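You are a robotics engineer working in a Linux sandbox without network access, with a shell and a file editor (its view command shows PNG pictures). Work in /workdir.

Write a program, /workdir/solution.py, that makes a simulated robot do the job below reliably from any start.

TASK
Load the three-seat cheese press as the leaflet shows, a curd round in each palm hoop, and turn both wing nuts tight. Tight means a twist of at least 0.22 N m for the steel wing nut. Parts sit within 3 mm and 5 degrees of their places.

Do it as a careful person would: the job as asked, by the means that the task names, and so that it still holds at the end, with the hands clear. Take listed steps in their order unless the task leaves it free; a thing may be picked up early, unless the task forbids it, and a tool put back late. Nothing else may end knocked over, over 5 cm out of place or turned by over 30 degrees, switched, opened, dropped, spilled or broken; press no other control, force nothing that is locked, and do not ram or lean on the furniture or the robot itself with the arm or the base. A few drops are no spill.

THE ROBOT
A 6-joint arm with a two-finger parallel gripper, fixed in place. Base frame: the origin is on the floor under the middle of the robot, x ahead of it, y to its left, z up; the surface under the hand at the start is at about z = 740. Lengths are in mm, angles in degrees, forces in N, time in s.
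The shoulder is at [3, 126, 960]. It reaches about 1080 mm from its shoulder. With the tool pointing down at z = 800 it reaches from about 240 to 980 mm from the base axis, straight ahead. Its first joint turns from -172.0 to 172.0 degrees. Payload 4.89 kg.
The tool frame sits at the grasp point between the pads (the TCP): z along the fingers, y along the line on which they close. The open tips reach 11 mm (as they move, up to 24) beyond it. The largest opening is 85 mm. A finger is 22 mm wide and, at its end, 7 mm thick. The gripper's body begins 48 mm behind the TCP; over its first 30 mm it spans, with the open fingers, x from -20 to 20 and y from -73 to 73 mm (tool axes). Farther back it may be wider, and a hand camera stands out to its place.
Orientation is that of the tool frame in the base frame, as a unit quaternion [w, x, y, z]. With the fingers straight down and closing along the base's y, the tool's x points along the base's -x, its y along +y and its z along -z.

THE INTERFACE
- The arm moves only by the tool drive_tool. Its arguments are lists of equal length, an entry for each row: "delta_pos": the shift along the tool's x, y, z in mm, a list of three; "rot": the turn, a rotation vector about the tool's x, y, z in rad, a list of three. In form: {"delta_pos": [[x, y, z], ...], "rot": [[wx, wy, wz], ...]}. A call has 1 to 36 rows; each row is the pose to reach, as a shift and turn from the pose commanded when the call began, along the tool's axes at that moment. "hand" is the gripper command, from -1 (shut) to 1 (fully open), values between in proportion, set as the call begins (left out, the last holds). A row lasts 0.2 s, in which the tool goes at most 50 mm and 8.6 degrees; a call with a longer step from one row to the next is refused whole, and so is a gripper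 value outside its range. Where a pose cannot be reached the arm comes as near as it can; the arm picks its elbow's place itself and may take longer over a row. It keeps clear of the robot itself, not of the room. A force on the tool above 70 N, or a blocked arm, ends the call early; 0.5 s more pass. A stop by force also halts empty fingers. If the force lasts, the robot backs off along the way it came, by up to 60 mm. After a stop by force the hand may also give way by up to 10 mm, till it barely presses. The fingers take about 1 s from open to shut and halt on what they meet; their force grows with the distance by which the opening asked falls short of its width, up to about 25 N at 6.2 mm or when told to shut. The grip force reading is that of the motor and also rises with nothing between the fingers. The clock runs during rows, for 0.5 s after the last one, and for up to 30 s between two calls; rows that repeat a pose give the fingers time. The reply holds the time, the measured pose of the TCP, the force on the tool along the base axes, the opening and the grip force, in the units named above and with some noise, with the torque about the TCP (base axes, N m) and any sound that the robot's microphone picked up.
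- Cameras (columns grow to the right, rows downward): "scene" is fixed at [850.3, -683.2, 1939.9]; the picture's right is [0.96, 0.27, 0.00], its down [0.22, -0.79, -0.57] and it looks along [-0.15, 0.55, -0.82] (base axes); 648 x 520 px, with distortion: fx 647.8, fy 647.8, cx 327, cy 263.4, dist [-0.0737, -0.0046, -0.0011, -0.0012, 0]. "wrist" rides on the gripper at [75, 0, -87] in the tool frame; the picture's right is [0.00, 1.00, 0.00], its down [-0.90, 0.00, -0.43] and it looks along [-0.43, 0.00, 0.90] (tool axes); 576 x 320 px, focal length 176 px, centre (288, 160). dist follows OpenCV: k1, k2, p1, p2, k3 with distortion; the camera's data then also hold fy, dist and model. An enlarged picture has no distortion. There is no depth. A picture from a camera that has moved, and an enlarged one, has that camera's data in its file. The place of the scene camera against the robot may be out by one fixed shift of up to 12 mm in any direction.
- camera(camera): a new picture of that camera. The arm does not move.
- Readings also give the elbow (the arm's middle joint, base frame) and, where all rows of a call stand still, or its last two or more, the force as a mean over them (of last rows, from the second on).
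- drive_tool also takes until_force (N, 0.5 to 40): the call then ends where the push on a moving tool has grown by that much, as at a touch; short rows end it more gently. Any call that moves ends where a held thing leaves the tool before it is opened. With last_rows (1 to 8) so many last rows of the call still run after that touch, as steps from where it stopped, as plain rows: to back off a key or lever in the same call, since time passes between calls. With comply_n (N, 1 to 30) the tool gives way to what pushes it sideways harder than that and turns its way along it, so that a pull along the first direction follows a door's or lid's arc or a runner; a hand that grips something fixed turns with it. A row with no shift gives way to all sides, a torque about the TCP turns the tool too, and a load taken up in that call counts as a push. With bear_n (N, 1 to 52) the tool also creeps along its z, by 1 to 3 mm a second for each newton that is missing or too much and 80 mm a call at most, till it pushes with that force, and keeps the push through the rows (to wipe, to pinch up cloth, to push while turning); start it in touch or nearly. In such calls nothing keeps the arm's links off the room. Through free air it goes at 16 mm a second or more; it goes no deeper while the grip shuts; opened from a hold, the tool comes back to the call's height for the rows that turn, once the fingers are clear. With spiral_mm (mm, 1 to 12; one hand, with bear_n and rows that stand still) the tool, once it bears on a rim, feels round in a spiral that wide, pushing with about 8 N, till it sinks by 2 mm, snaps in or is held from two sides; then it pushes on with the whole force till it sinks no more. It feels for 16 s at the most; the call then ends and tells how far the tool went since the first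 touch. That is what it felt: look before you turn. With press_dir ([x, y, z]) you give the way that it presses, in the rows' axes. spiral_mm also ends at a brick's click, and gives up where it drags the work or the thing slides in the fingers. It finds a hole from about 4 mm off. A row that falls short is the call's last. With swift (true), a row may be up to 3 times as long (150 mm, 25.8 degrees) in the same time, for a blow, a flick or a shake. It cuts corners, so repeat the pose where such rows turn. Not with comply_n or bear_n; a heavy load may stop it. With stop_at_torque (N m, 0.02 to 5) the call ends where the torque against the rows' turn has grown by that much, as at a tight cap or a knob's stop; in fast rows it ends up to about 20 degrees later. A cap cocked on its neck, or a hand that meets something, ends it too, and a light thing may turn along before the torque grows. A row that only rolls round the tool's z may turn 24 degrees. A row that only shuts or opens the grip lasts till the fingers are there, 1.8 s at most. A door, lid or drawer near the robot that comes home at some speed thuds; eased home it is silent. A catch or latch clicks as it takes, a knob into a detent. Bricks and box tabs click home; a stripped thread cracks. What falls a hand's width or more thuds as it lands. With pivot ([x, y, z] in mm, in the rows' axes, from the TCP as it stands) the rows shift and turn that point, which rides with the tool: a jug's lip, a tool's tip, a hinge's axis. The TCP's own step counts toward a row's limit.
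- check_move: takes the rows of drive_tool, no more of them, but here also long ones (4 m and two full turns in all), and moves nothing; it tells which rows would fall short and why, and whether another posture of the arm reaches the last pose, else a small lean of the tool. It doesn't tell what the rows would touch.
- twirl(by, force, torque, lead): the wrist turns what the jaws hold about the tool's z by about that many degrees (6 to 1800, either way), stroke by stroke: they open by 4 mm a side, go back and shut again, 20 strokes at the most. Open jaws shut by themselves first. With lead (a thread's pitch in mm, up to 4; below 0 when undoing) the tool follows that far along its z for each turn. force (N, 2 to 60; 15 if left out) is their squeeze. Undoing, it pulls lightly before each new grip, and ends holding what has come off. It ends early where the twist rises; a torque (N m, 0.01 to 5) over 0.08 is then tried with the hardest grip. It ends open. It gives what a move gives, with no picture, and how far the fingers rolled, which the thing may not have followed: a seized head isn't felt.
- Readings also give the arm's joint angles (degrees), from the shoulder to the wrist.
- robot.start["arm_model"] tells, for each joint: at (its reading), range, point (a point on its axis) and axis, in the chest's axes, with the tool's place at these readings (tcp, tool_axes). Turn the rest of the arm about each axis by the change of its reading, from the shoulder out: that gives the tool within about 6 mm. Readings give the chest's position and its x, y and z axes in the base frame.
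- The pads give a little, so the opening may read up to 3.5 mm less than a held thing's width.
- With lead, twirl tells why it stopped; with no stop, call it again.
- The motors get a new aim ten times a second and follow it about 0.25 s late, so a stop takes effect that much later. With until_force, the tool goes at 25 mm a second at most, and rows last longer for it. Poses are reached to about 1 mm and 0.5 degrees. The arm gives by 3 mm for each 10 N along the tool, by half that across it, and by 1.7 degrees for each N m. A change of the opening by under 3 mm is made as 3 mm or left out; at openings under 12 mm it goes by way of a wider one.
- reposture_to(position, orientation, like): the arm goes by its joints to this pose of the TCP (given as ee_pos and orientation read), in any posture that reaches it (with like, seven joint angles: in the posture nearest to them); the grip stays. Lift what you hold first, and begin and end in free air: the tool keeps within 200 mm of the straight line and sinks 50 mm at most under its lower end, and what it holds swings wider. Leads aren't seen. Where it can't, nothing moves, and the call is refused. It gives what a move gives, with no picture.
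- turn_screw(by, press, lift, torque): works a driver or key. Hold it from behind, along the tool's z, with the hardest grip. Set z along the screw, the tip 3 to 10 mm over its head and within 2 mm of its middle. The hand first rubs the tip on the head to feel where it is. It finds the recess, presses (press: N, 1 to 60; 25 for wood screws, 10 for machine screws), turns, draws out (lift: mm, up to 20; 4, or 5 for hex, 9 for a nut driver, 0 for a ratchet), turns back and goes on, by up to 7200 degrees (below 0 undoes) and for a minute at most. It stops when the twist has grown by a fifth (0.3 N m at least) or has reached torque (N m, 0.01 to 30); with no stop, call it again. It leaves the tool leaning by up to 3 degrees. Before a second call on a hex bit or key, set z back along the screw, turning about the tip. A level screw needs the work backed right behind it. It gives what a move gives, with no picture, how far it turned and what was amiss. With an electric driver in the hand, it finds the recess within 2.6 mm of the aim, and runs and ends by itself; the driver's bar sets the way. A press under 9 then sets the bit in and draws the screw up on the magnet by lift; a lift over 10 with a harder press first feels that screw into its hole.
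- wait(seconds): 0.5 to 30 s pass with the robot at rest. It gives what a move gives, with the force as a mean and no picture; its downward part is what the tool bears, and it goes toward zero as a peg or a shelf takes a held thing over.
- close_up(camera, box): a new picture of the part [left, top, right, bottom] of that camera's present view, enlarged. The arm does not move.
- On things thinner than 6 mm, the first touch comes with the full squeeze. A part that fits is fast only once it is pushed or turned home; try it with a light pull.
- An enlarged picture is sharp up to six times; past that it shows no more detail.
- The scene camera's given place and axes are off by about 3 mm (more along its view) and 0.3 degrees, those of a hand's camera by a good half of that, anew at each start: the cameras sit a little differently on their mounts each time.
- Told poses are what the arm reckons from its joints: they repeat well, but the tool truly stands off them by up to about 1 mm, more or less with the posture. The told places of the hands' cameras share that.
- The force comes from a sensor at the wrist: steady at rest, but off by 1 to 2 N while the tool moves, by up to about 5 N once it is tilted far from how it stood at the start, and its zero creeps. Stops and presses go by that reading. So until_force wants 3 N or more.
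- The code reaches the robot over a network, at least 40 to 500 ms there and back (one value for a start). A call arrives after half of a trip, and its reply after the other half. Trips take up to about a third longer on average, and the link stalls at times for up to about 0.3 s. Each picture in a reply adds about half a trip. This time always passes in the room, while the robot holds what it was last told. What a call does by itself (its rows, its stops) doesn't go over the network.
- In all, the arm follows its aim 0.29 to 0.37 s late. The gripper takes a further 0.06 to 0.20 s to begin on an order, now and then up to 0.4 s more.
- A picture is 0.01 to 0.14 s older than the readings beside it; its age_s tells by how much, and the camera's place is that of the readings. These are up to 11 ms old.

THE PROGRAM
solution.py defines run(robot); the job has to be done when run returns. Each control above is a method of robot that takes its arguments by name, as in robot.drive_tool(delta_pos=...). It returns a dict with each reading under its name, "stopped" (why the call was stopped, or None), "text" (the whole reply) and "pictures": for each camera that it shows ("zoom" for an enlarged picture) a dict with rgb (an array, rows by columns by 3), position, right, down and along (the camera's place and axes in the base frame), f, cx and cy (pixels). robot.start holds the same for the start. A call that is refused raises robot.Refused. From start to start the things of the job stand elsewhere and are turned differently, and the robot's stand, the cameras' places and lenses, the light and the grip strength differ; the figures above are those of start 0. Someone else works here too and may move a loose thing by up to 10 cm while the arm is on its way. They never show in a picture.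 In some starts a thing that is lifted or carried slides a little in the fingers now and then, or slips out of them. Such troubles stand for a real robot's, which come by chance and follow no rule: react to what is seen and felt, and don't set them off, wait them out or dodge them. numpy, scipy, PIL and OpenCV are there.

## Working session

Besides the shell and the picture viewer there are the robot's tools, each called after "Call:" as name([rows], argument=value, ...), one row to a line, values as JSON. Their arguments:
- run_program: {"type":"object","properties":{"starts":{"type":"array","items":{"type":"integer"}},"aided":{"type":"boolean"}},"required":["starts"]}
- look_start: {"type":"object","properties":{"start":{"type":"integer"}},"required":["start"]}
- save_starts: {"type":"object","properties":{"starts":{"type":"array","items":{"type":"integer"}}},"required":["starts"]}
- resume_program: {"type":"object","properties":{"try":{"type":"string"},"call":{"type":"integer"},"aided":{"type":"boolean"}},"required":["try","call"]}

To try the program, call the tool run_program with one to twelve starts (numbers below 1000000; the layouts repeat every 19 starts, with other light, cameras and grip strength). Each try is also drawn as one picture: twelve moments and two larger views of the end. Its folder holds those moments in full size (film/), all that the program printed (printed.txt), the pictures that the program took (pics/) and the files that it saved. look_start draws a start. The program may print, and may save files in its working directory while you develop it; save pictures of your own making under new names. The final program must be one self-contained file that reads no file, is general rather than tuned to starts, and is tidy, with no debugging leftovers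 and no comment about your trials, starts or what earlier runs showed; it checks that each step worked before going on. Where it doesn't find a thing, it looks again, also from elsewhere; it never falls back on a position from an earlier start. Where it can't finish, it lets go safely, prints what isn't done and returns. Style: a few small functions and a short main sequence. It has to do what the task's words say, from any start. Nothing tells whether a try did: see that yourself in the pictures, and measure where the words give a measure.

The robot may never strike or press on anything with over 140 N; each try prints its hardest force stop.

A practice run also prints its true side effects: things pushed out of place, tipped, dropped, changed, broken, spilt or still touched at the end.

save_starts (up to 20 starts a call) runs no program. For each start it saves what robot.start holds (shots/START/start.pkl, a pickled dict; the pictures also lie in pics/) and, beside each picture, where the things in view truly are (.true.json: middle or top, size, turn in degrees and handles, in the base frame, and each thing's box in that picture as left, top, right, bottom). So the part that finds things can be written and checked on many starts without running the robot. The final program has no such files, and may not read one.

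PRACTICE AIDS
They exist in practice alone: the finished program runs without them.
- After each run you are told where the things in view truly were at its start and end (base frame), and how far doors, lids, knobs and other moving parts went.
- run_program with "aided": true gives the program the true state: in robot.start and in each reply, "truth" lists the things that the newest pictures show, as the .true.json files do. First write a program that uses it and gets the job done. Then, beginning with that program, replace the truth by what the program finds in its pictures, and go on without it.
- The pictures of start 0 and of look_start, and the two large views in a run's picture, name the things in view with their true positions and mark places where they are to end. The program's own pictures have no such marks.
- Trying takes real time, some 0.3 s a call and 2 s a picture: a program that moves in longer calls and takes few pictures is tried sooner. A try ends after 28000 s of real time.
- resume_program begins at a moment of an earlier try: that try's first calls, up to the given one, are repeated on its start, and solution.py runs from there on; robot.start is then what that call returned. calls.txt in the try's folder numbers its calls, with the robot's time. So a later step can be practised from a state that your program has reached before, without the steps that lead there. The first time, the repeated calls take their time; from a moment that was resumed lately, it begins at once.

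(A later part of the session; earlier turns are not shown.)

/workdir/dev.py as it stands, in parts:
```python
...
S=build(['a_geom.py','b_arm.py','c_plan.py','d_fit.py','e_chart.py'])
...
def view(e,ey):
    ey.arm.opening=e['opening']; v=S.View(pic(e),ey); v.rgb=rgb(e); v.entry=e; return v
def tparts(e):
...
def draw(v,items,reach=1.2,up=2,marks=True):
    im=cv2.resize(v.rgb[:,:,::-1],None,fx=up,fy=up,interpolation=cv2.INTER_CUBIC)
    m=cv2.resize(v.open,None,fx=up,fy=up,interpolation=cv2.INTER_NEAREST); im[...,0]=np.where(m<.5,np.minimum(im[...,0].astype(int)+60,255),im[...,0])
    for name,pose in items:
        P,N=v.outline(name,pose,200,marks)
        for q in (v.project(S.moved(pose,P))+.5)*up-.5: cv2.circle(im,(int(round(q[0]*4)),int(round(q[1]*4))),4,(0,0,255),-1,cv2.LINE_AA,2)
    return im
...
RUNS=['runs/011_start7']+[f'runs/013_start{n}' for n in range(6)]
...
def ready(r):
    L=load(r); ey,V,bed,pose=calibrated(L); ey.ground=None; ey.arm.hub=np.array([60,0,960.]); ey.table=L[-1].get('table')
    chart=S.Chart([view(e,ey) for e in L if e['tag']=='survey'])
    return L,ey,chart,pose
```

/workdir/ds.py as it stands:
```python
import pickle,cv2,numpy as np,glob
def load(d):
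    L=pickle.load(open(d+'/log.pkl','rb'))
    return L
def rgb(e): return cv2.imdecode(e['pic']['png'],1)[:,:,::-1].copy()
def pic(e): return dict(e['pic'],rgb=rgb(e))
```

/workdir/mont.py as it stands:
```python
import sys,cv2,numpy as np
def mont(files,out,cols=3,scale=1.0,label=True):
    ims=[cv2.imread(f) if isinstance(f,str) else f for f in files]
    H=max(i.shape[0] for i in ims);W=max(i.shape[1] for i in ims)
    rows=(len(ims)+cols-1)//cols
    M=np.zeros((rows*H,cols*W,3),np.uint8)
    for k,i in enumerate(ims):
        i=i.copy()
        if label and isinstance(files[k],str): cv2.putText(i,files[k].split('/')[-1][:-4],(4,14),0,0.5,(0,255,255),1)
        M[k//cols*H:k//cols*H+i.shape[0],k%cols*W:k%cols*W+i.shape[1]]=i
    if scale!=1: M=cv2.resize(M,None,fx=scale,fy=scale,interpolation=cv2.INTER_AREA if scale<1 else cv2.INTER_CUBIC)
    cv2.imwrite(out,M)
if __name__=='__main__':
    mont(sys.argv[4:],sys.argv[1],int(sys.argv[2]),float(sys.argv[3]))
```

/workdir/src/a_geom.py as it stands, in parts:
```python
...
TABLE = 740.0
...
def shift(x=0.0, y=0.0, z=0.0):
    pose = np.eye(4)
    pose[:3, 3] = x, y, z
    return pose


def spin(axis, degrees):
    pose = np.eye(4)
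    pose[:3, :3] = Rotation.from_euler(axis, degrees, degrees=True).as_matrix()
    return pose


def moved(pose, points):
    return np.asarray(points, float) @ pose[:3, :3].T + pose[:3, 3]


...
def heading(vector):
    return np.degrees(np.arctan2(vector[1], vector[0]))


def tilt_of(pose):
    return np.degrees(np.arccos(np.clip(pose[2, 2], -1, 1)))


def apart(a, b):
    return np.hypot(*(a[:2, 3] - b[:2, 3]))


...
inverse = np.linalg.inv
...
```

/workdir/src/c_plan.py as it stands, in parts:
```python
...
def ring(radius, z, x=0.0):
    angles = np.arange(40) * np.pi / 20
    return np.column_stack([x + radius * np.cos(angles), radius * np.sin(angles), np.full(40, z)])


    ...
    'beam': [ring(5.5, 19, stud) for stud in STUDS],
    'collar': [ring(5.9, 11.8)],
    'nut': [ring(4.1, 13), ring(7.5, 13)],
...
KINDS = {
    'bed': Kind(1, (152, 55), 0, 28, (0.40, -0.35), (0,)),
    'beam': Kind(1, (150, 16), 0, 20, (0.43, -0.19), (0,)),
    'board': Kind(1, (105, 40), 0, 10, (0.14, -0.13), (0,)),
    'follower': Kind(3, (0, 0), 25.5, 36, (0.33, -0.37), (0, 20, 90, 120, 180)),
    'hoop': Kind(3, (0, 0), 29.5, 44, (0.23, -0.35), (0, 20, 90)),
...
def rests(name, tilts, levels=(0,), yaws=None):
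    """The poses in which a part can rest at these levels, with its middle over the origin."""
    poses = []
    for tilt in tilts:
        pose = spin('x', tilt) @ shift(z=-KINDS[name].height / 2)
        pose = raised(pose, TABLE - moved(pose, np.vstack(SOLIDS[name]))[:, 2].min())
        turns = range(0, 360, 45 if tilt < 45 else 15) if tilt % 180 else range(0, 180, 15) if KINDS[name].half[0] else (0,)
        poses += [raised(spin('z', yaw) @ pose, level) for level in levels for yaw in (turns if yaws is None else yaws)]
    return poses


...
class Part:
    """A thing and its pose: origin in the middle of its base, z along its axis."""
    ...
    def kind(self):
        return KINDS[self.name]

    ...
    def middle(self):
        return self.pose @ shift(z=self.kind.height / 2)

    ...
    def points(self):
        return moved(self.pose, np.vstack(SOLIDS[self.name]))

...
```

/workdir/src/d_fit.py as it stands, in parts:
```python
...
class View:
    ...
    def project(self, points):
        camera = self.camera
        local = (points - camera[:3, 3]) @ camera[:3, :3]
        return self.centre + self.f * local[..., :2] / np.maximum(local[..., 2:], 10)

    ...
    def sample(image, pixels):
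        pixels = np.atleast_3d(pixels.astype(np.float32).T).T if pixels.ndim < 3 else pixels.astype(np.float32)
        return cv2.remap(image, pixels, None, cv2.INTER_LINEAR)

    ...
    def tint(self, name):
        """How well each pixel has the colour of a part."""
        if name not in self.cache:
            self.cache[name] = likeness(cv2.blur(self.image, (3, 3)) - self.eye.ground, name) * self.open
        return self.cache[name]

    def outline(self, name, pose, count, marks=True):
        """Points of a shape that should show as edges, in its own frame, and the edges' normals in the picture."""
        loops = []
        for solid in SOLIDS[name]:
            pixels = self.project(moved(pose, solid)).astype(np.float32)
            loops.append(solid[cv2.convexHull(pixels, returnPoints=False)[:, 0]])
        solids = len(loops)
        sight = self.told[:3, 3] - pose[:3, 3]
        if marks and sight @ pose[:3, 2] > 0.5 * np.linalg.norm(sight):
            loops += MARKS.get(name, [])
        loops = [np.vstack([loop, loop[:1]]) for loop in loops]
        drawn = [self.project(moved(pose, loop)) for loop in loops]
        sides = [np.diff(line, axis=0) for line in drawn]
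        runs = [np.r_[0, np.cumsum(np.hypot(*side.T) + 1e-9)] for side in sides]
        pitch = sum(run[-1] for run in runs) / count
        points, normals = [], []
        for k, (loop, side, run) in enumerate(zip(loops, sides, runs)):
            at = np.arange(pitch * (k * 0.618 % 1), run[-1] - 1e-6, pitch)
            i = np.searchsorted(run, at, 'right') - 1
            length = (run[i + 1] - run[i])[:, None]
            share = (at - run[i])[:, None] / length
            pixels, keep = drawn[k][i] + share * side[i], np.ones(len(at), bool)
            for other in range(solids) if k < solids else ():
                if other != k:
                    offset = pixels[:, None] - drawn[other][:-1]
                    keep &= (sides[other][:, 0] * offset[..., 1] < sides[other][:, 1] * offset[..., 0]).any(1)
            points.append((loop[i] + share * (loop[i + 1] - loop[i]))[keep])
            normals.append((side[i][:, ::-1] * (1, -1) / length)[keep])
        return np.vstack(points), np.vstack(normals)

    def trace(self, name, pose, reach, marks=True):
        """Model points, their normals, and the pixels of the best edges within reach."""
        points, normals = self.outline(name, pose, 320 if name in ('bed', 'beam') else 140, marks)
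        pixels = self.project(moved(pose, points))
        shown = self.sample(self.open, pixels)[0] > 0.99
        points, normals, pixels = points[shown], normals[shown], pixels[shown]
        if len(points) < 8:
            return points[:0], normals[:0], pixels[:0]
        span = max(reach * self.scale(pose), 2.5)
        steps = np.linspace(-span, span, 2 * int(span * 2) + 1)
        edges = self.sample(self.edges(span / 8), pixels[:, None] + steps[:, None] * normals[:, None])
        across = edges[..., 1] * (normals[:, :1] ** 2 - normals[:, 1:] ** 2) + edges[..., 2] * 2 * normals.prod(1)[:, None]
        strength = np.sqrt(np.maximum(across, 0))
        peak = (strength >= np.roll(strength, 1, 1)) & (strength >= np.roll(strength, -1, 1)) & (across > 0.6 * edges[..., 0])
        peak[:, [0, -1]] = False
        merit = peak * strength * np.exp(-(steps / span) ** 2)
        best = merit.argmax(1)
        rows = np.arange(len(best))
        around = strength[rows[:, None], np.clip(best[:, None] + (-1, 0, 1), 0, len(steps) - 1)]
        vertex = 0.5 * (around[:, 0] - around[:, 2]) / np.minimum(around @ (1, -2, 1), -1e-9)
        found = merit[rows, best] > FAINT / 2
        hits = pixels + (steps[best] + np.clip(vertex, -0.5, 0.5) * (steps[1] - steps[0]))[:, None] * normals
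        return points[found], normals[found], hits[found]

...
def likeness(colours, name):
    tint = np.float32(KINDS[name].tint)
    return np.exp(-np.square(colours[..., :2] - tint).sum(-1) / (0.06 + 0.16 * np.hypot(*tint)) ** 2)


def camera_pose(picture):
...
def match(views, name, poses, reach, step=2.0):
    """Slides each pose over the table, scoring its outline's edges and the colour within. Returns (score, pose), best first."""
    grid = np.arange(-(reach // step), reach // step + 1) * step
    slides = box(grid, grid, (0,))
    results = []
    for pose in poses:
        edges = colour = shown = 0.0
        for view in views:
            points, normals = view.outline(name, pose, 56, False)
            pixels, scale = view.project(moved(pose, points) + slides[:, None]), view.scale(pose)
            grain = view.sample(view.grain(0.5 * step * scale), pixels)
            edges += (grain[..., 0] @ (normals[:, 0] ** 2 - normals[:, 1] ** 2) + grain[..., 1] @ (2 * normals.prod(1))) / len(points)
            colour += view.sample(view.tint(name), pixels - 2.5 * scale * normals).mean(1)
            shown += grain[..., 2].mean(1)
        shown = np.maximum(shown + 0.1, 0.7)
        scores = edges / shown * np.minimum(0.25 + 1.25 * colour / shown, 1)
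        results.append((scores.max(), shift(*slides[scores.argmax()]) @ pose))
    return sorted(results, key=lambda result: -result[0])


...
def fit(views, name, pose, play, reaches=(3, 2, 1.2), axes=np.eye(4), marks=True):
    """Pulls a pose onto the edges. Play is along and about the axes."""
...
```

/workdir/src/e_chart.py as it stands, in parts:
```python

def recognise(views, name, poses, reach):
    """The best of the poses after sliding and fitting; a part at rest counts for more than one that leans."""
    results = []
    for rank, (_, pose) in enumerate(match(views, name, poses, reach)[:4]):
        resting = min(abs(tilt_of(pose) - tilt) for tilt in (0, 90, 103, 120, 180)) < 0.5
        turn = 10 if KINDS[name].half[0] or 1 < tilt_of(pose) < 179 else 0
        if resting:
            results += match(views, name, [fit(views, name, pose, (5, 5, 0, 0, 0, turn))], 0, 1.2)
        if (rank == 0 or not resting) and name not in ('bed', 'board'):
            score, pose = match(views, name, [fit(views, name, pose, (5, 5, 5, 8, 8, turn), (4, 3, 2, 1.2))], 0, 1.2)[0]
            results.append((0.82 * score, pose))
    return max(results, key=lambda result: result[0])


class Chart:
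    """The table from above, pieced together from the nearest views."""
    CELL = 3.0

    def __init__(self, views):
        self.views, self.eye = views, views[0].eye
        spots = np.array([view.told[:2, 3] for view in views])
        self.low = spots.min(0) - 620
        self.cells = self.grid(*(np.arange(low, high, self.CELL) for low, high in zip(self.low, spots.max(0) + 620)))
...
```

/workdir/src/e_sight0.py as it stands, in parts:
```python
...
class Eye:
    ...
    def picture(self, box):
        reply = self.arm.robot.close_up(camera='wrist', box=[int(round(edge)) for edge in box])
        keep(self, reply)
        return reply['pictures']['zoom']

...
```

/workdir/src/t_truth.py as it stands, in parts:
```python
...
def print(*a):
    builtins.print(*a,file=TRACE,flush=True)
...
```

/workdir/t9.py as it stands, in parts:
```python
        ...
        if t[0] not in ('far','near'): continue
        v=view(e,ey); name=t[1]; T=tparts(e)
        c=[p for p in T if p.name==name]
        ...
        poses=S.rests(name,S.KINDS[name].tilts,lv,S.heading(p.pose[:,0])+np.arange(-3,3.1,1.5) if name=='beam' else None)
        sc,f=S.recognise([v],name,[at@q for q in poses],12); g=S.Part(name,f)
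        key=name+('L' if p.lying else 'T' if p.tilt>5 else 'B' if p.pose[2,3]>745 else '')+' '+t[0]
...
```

View /workdir/tmp/m.png

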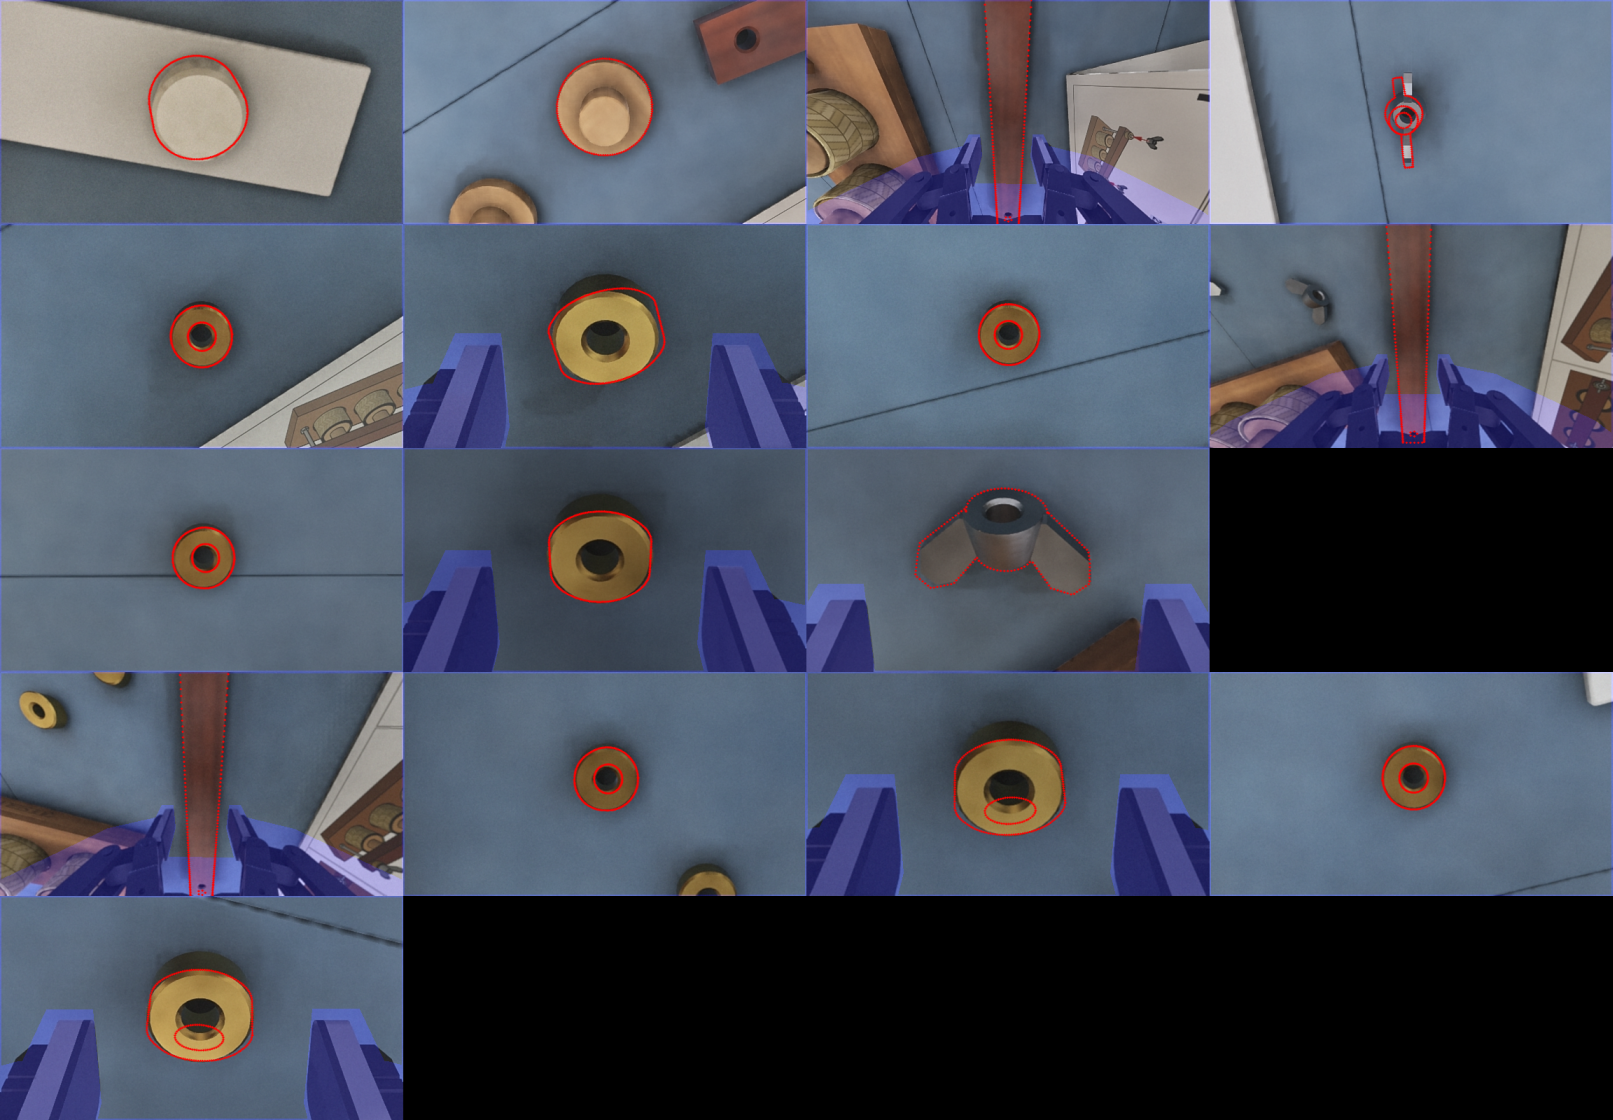

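```bash
cd /workdir; python3 - <<'E'
s=open('/workdir/src/d_fit.py').read()
s=s.replace('''            points, normals = view.outline(name, pose, 56, False)
            pixels, scale = view.project(moved(pose, points) + slides[:, None]), view.scale(pose)
''','''            points, normals, outer = view.outline(name, pose, 72, name != 'bed')
            pixels, scale = view.project(moved(pose, points) + slides[:, None]), view.scale(pose)
''')
s=s.replace("view.sample(view.tint(name), pixels - 2.5 * scale * normals).mean(1)","view.sample(view.tint(name), (pixels - 2.5 * scale * normals)[:, :outer:2]).mean(1)")
s=s.replace('''in its own frame, and the edges' normals in the picture."""''','''in its own frame; their normals in the picture; how many are outer ones."""''')
s=s.replace("        return np.vstack(points), np.vstack(normals)\n","        return np.vstack(points), np.vstack(normals), sum(map(len, points[:solids]))\n")
s=s.replace("        points, normals = self.outline(name, pose, 320","        points, normals, _ = self.outline(name, pose, 320")
s=s.replace('''    tint = np.float32(KINDS[name].tint)
    return np.exp(-np.square(colours[..., :2] - tint).sum(-1) / (0.06 + 0.16 * np.hypot(*tint)) ** 2)
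''','''    tint = np.float32(KINDS[name].tint)
    depth = np.clip(colours[..., :2] @ tint / (tint @ tint), 0.95, 1.3)
    return np.exp(-np.square(colours[..., :2] - depth[..., None] * tint).sum(-1) / (0.06 + 0.16 * np.hypot(*tint)) ** 2)
''')
open('/workdir/src/d_fit.py','w').write(s)
s=open('/workdir/src/c_plan.py').read()
s=s.replace("    'collar': [ring(5.9, 11.8)],","    'follower': [ring(12.2, 35.6)],\n    'curd': [ring(23.5, 29)],\n    'collar': [ring(5.9, 11.8), ring(12.6, 11)],")
s=s.replace("range(0, 180, 15) if","range(0, 180, 10) if")
open('/workdir/src/c_plan.py','w').write(s)
s=open('/workdir/dev.py').read()
s=s.replace("P,N=v.outline","P,N,_=v.outline"); open('/workdir/dev.py','w').write(s)
s=open('/workdir/t9.py').read()
s=s.replace("        v=view(e,ey); name=t[1]","        if t==['near','beam']: continue\n        v=view(e,ey); name=t[1]"); open('/workdir/t9.py','w').write(s)
E
(OMP_NUM_THREADS=1 python3 t9.py 0 > tmp/o0 2>&1 &  OMP_NUM_THREADS=1 python3 t9.py 1 > tmp/o1 2>&1; wait); cat tmp/o0 tmp/o1
```

```text
_start7 28 curd far 0.66 1.4 4 0
_start7 34 curdB far 0.53 10.5 0 0
_start7 35 curdB near 0.51 1.8 90 0
_start7 40 curdT far 0.57 10.3 90 91
_start1 44 curdT far 0.67 2.1 14 18
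_start3 32 curd far 0.68 1.8 4 0
_start3 39 curdB near 0.53 1.3 4 0
_start5 29 curd far 0.66 2.0 4 0
beam far 3 score [0.76 0.77] err [1.18 1.38] tilt 0.0
collar far 6 score [0.77 0.79] err [1.11 1.75] tilt 0.0
collar near 6 score [0.83 0.86] err [1.   1.72] tilt 0.0
curd far 9 score [0.64 0.66] err [1.15 2.02] tilt 4.4
curd near 9 score [0.7  0.73] err [0.97 1.43] tilt 0.0
curdB far 2 score [0.53 0.56] err [ 5.7 10.5] tilt 0.0
curdB near 2 score [0.51 0.52] err [1.51 1.75] tilt 90.0
curdT far 9 score [0.57 0.63] err [ 1.3  10.28] tilt 4.1
curdT near 9 score [0.6  0.69] err [1.46 1.82] tilt 3.4
follower far 10 score [0.86 0.87] err [0.66 1.8 ] tilt 0.0
follower near 10 score [0.82 0.86] err [0.76 1.44] tilt 0.0
hoop far 14 score [0.65 0.68] err [0.66 1.74] tilt 2.1
hoop near 14 score [0.7  0.74] err [0.57 1.43] tilt 0.0
nut far 5 score [0.76 0.78] err [1.04 1.83] tilt 0.0
nut near 5 score [0.71 0.75] err [1.43 1.78] tilt 0.0
nutL far 20 score [0.6  0.88] err [1.32 2.92] tilt 0.0
nutL near 16 score [0.61 0.69] err [1.49 2.15] tilt 0.0
_start0 29 curd far 0.67 2.0 5 0
_start0 85 collar near 0.68 4.6 95 0
_start0 112 nutL far 0.41 3.8 103 103
_start2 38 curdB far 0.62 3.2 4 0
_start2 39 curdB near 0.54 1.5 4 0
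_start4 36 curd far 0.67 1.5 4 0
_start4 42 curdT far 0.63 1.7 15 19
beam far 2 score [0.78 0.78] err [1.06 1.84] tilt 0.0
collar far 4 score [0.77 0.78] err [0.41 0.78] tilt 0.0
collar near 4 score [0.68 0.81] err [0.6  4.58] tilt 95.2
curd far 7 score [0.65 0.67] err [0.7 2. ] tilt 4.5
curd near 6 score [0.69 0.71] err [0.58 0.98] tilt 0.0
curdB far 1 score [0.62 0.62] err [3.18 3.18] tilt 4.4
curdB near 1 score [0.54 0.54] err [1.52 1.52] tilt 4.1
curdT far 1 score [0.63 0.63] err [1.66 1.66] tilt 4.4
curdT near 1 score [0.57 0.57] err [0.46 0.46] tilt 3.7
follower far 8 score [0.86 0.87] err [0.59 1.25] tilt 0.0
follower near 8 score [0.83 0.87] err [0.47 1.19] tilt 0.0
hoop far 12 score [0.61 0.67] err [0.84 1.22] tilt 0.0
hoop near 11 score [0.69 0.73] err [0.71 1.11] tilt 0.0
nut far 5 score [0.71 0.77] err [0.37 1.02] tilt 0.0
nut near 5 score [0.7  0.75] err [0.44 0.68] tilt 0.0
nutL far 18 score [0.41 0.8 ] err [1.4  3.78] tilt 0.1
nutL near 16 score [0.53 0.83] err [1.06 1.76] tilt 0.0
```

```bash
cd /workdir; python3 - <<'E'
s=open('/workdir/src/c_plan.py').read()
s=s.replace("    'curd': [ring(23.5, 29)],\n","")
open('/workdir/src/c_plan.py','w').write(s)
s=open('/workdir/src/e_chart.py').read()
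a=s.index('def recognise'); b=s.index('class Chart')
s=s[:a]+'''def odds(part, others):
    """A weight for a pose: less for an unusual tilt, and for one that floats or sinks into something."""
    tilt, points = tilt_of(part.pose), part.points
    gap = min((other.gap(points).min() for other in others if apart(other.pose, part.pose) < 350), default=99)
    borne = points[:, 2].min() < TABLE + 3 or gap < 3
    leaning = min(abs(tilt - rest) for rest in (0, 90, 103, 120, 180)) > 0.5
    weight = (0.85 if gap < 5 else 0.7) if leaning else 1.0 if round(tilt) in (0, part.kind.tilts[0]) else 0.9
    return weight * (1.0 if borne and gap > -5 else 0.6)


def recognise(views, name, poses, reach, others=()):
    """The best of the poses after sliding and fitting, as score and pose."""
    def ranked(results):
        return sorted(((score * odds(Part(name, pose), others), pose) for score, pose in results), key=lambda result: -result[0])

    fitted = []
    for _, pose in ranked(match(views, name, poses, reach))[:4]:
        turn = 10 if KINDS[name].half[0] or 1 < tilt_of(pose) < 179 else 0
        fitted.append(fit(views, name, pose, (5, 5, 0, 0, 0, turn)))
        if len(fitted) < 4 and name not in ('bed', 'board'):
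            fitted.append(fit(views, name, pose, (5, 5, 5, 8, 8, turn), (4, 3, 2, 1.2)))
    return ranked(match(views, name, fitted, 0, 1.2))[0]


'''+s[b:]
open('/workdir/src/e_chart.py','w').write(s)
s=open('/workdir/src/d_fit.py').read()
s=s.replace("    return sorted(results, key=lambda result: -result[0])","    return results").replace(" Returns (score, pose), best first."," Returns scores and poses.")
open('/workdir/src/d_fit.py','w').write(s)
s=open('/workdir/t9.py').read()
s=s.replace("for q in poses],12)","for q in poses],12,[q for q in T if q is not p])"); open('/workdir/t9.py','w').write(s)
E
(OMP_NUM_THREADS=1 python3 t9.py 0 > tmp/o0 2>&1 &  OMP_NUM_THREADS=1 python3 t9.py 1 > tmp/o1 2>&1; wait); cat tmp/o0 tmp/o1 | grep -v "^hoop\|^foll\|^beam"; python3 -c "
import cv2,numpy as np
a=cv2.imread('tmp/m0.png');b=cv2.imread('tmp/m1.png');cv2.imwrite('tmp/m.png',np.vstack([a,b]))"
```

```text
collar far 6 score [0.77 0.79] err [1.11 1.75] tilt 0.0
collar near 6 score [0.83 0.86] err [1.   1.72] tilt 0.0
curd far 9 score [0.95 1.  ] err [1.06 1.6 ] tilt 0.3
curd near 9 score [0.98 1.01] err [0.92 1.38] tilt 0.5
curdB far 2 score [0.65 0.77] err [1.51 2.05] tilt 1.4
curdB near 2 score [0.69 0.72] err [0.81 1.1 ] tilt 0.0
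curdT far 9 score [0.57 0.59] err [1.61 2.98] tilt 1.7
curdT near 9 score [0.65 0.69] err [0.9  1.69] tilt 2.7
nut far 5 score [0.76 0.78] err [1.21 1.83] tilt 0.1
nut near 5 score [0.71 0.76] err [1.43 1.78] tilt 0.4
nutL far 20 score [0.65 0.88] err [1.64 2.92] tilt 0.5
nutL near 16 score [0.64 0.69] err [1.54 2.77] tilt 0.3
collar far 4 score [0.77 0.78] err [0.41 0.78] tilt 0.0
collar near 4 score [0.81 0.82] err [0.25 0.78] tilt 0.0
curd far 7 score [0.97 0.99] err [0.76 1.1 ] tilt 0.3
curd near 6 score [0.99 1.  ] err [0.8  1.32] tilt 0.5
curdB far 1 score [0.85 0.85] err [0.58 0.58] tilt 0.0
curdB near 1 score [0.71 0.71] err [1.21 1.21] tilt 0.1
curdT far 1 score [0.77 0.77] err [1.01 1.01] tilt 0.6
curdT near 1 score [0.79 0.79] err [0.56 0.56] tilt 2.0
nut far 5 score [0.71 0.77] err [0.81 1.02] tilt 0.2
nut near 5 score [0.74 0.78] err [1.38 1.6 ] tilt 0.3
nutL far 18 score [0.62 0.8 ] err [1.44 3.49] tilt 0.2
nutL near 16 score [0.56 0.88] err [1.4  1.98] tilt 0.5
```

```bash
cd /workdir; sed -i 's/for rest in (0, 90, 103, 120, 180)) > 0.5/for rest in (0, 90, 103, 120, 180)) > 0.01/' src/e_chart.py
cat > t10.py <<'E'
from dev import *
res={}; ims={}
for r in RUNS:
    L,ey,chart,bedpose=ready(r)
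    for i,e in enumerate(L):
        t=e['tag'].split()
        if t[0] not in ('held','done','turn','over'): continue
        v=view(e,ey); name=t[1]; T=tparts(e)
        c=[p for p in T if p.name==name]
        if not c: continue
        p=min(c,key=lambda p:np.linalg.norm(v.project(p.middle[:3,3])-(288,160)))
        if p.tilt>5: continue
        if t[0]=='held':
            if np.linalg.norm((p.middle-v.tool)[:3,3])>30: continue
            if name in('nut','beam'): p.pose=S.shift(*p.pose[:3,3])@S.spin('z',S.heading(v.tool[:,0]))
            f=S.fit([v],name,p.pose,(3,1,4,1,3,1),axes=v.tool)
            d=v.tool[:3,:3].T@(S.Part(name,f).middle-p.middle)[:3,3]
        elif t[0]=='turn':
            f=S.fit([v],name,p.pose,(3,3,3,0,0,10)); d=(f-p.pose)[:3,3]; 
            f2=S.fit([v],name,S.shift(*(bedpose@S.shift(np.sign((S.inverse(bedpose)@p.pose)[0,3])*130)-p.pose)[:2,3])@p.pose,(.3,.3,3,0,0,10)); d[0]=(f2-p.pose)[2,3]; d[1]=0
        else:
            f=S.fit([v],name,p.pose,(5,5,0,0,0,5 if name in('nut','beam','bed') else 0)); d=(f-p.pose)[:3,3]
        sc=S.match([v],name,[f],0,1.2)[0][0]
        res.setdefault(e['tag'],[]).append((sc,*d,S.tilt_of(f)))
        ims.setdefault(e['tag'],[]).append((sc,draw(v,[(name,f)],up=1)))
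for k,a in sorted(res.items()):
    a=np.array(a); print(k,len(a),'score',np.percentile(a[:,0],[0,10,50]),'mean',a[:,1:].mean(0),'std',a[:,1:].std(0))
mont([sorted(ims[k],key=lambda x:x[0])[len(ims[k])//6][1] for k in sorted(ims)],'tmp/m.png',4,0.7)
E
python3 t10.py
```

```text
done beam 5 score [0.61 0.62 0.66] mean [-0.52  0.26  0.    0.  ] std [0.62 0.62 0.   0.  ]
done collar 10 score [0.8  0.82 0.83] mean [-0.35  0.31  0.    0.  ] std [0.46 0.46 0.   0.  ]
done curd 17 score [0.27 0.32 0.46] mean [-0.23  0.37  0.    0.  ] std [0.4  0.46 0.   0.  ]
done follower 15 score [0.62 0.64 0.74] mean [-0.09  0.3   0.    0.  ] std [0.4  0.53 0.   0.  ]
done hoop 21 score [0.52 0.61 0.66] mean [-0.03  0.09  0.    0.  ] std [0.43 0.45 0.   0.  ]
done nut 6 score [0.67 0.71 0.81] mean [ 0.15 -0.    0.    0.  ] std [0.29 0.47 0.   0.  ]
held beam 10 score [0.27 0.29 0.31] mean [ 0.1  -0.04  2.38  0.63] std [0.03 0.32 0.33 0.22]
held collar 20 score [0.79 0.81 0.83] mean [-0.02  0.38  0.6   1.58] std [0.53 0.71 0.27 0.5 ]
held curd 33 score [0.78 0.83 0.89] mean [0.13 0.2  0.54 1.94] std [0.53 0.58 0.36 0.28]
held follower 29 score [0.41 0.55 0.66] mean [0.13 0.26 0.17 1.25] std [0.63 0.56 0.71 1.03]
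held hoop 46 score [0.45 0.54 0.67] mean [0.09 0.17 0.26 1.  ] std [0.44 0.52 0.43 0.35]
held nut 14 score [0.2  0.21 0.26] mean [-0.43  0.39  1.12  0.52] std [0.66 0.38 0.31 0.5 ]
over bed 80 score [0.04 0.45 0.67] mean [-0.15  0.45  0.    0.  ] std [0.57 0.63 0.   0.  ]
turn nut 56 score [0.12 0.18 0.23] mean [-1.18  0.   -0.91  0.  ] std [0.95 0.   0.37 0.  ]
```

View /workdir/tmp/m.png

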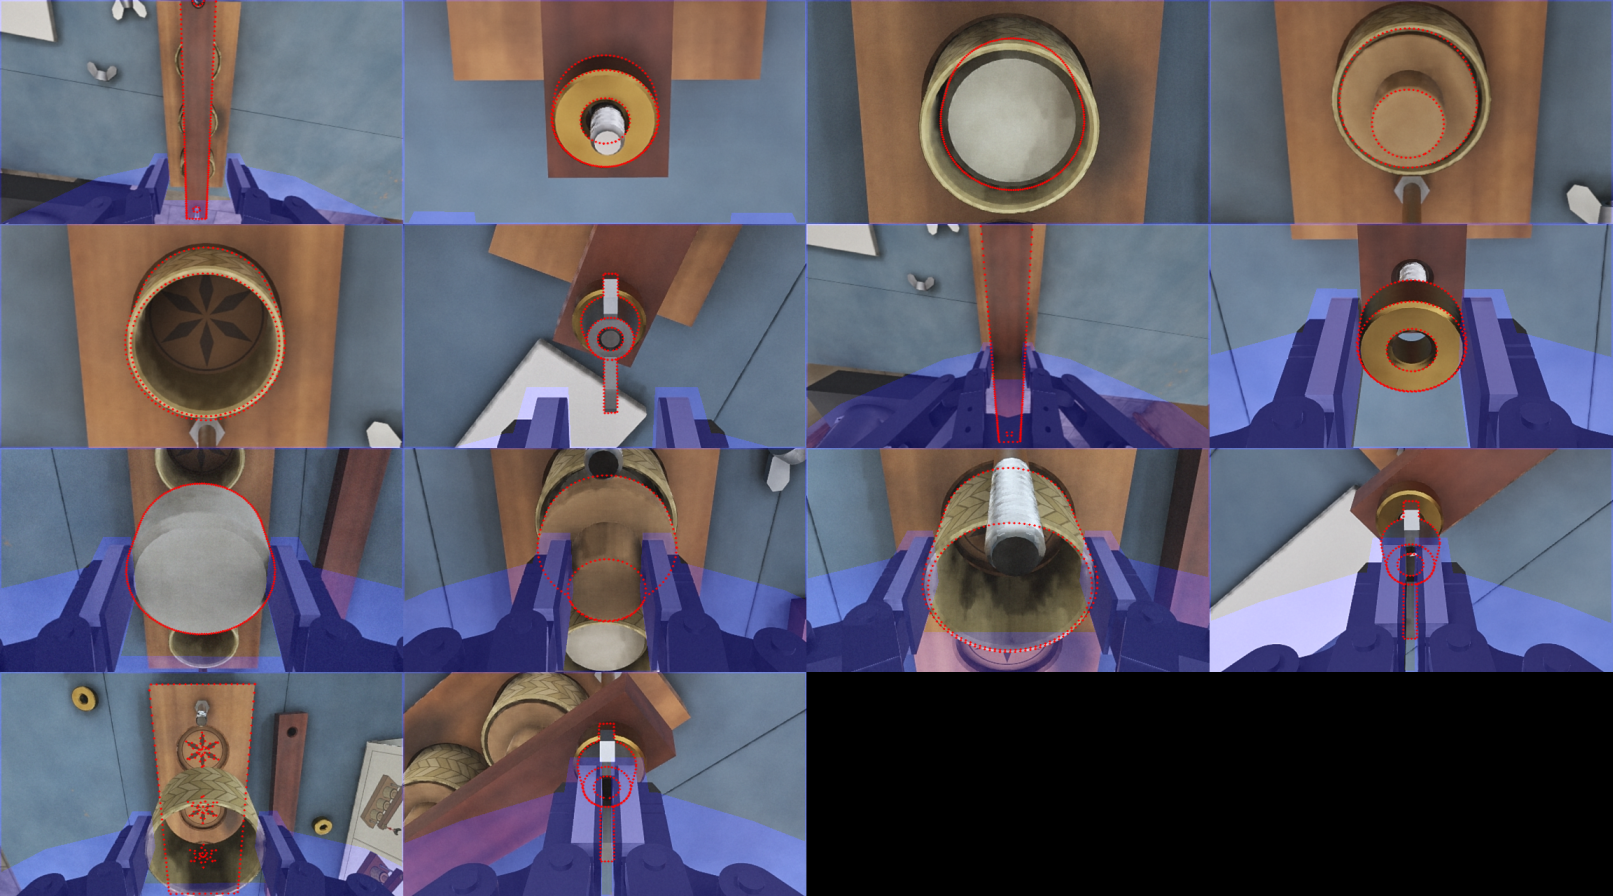

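```bash
cd /workdir; for r in runs/013_start?/trace.txt runs/011_start7/trace.txt; do echo $r; awk '/placed nut/{printf "\n   high %s:", $NF} /stroke/{gsub(/[\[\]]/," "); printf " %s", $5-740}' $r; echo; done; grep -A14 "placed nut" runs/013_start2/trace.txt | head -24 | cut -c1-200
```

```text
runs/013_start0/trace.txt

   high 0.8: 126 124 122 122 120 120 118 116
runs/013_start1/trace.txt

   high 0.8: 126 124 122 122 120 120 118 116 116
   high 12.7: 138
runs/013_start2/trace.txt

   high 0.8: 126 124 122 122 120 120 118 116 116
   high 10.8: 138 138 138 138 138 138 138 138 138 138 138 138
runs/013_start3/trace.txt

   high 0.9: 126 124 122 122 120 120 118 116
runs/013_start4/trace.txt

runs/013_start5/trace.txt

   high 1.1: 126 124 122 122 120 120 118 116 116
runs/011_start7/trace.txt

  placed nut touched True high 0.8
    t=378.1 p=[475.9, 295.2, 905.7] e=[-0.2, -0.4, -1.0] F=[-0.1, -0.1, 2.6] T=[0.06, 0.02, 0.06] w=4.0 gf=25.1 q6=170.0 {'bear_n': 3, 'stop_at_torque': 0.15}  
  stroke 0 [477. 296. 866.] bed [570. 205. 740.]
    t=380.1 p=[475.8, 295.0, 904.7] e=[-0.1, -0.2, -1.0] F=[0.3, -0.4, 0.0] T=[0.05, 0.05, 0.02] w=58.1 gf=0.0 q6=169.9 {'hand': 0.3647058823529412}  
    t=384.0 p=[477.1, 296.9, 904.3] e=[0.1, 0.9, -0.4] F=[-0.2, 0.0, -0.2] T=[-0.01, -0.01, 0.02] w=58.1 gf=0.0 q6=-170.2   
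    t=385.9 p=[477.3, 295.8, 904.4] e=[0.2, -1.1, 0.1] F=[-0.4, -2.8, -0.3] T=[-0.05, -0.04, -0.01] w=4.0 gf=25.3 q6=-170.0 {'hand': -1.0}  
    t=391.2 p=[477.2, 296.2, 902.8] e=[-0.1, 0.4, -1.6] F=[-0.5, -0.2, 3.1] T=[0.02, -0.11, 0.06] w=4.0 gf=25.4 q6=170.3 {'bear_n': 3, 'stop_at_torque': 0.15}  
  stroke 1 [477. 296. 864.] bed [570. 205. 740.]
    t=393.2 p=[477.0, 296.0, 901.6] e=[-0.2, -0.2, -1.2] F=[-0.4, -0.3, 0.5] T=[0.02, -0.06, 0.01] w=57.6 gf=0.1 q6=170.3 {'hand': 0.3647058823529412}  
    t=397.2 p=[477.2, 296.1, 901.7] e=[0.2, 0.1, 0.1] F=[0.8, -0.4, 0.7] T=[0.04, 0.11, 0.03] w=57.6 gf=0.1 q6=-170.1   
    t=399.3 p=[477.1, 295.7, 901.4] e=[-0.1, -0.4, -0.3] F=[0.3, -2.8, 0.2] T=[-0.02, 0.1, -0.01] w=4.0 gf=25.4 q6=-169.9 {'hand': -1.0}  
    t=404.6 p=[477.1, 296.2, 900.1] e=[0.0, 0.5, -1.3] F=[0.0, -1.5, 3.1] T=[0.13, 0.02, 0.06] w=4.0 gf=25.2 q6=170.1 {'bear_n': 3, 'stop_at_torque': 0.15}  
  stroke 2 [477. 296. 862.] bed [570. 205. 740.]
    t=406.6 p=[477.0, 296.6, 899.4] e=[-0.1, 0.4, -0.7] F=[-0.1, 0.1, 0.4] T=[-0.03, -0.02, 0.03] w=57.6 gf=0.1 q6=170.2 {'hand': 0.3647058823529412}  
    t=410.6 p=[477.1, 296.1, 899.6] e=[0.1, 0.1, 0.2] F=[-0.3, -0.3, -0.2] T=[0.03, -0.03, 0.02] w=57.6 gf=0.0 q6=-170.3   
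--
  placed nut touched True high 10.8
  STUCK
    t=560.5 p=[663.1, 115.1, 915.7] e=[-0.2, -0.2, -0.5] F=[0.1, -1.0, 6.8] T=[0.08, 0.05, 0.03] w=4.0 gf=25.8 q6=-147.0 {'bear_n': 6, 'spiral_mm': 4}  {'the tool went since the first touch': [-0.2, -
orce: [-0.14, -0.01, 5.93]
wrist_torque: [0.08, 0.05, 0.03]
grip_width: 4.0
grip_force: 25.8
joint angles: [-1.8, 22.0, 0.0, 98.2, 120.5, 90.0, -147.0]awk: fatal: cannot open file `runs/011_start7/trace.txt' for reading: No such file or directory
```

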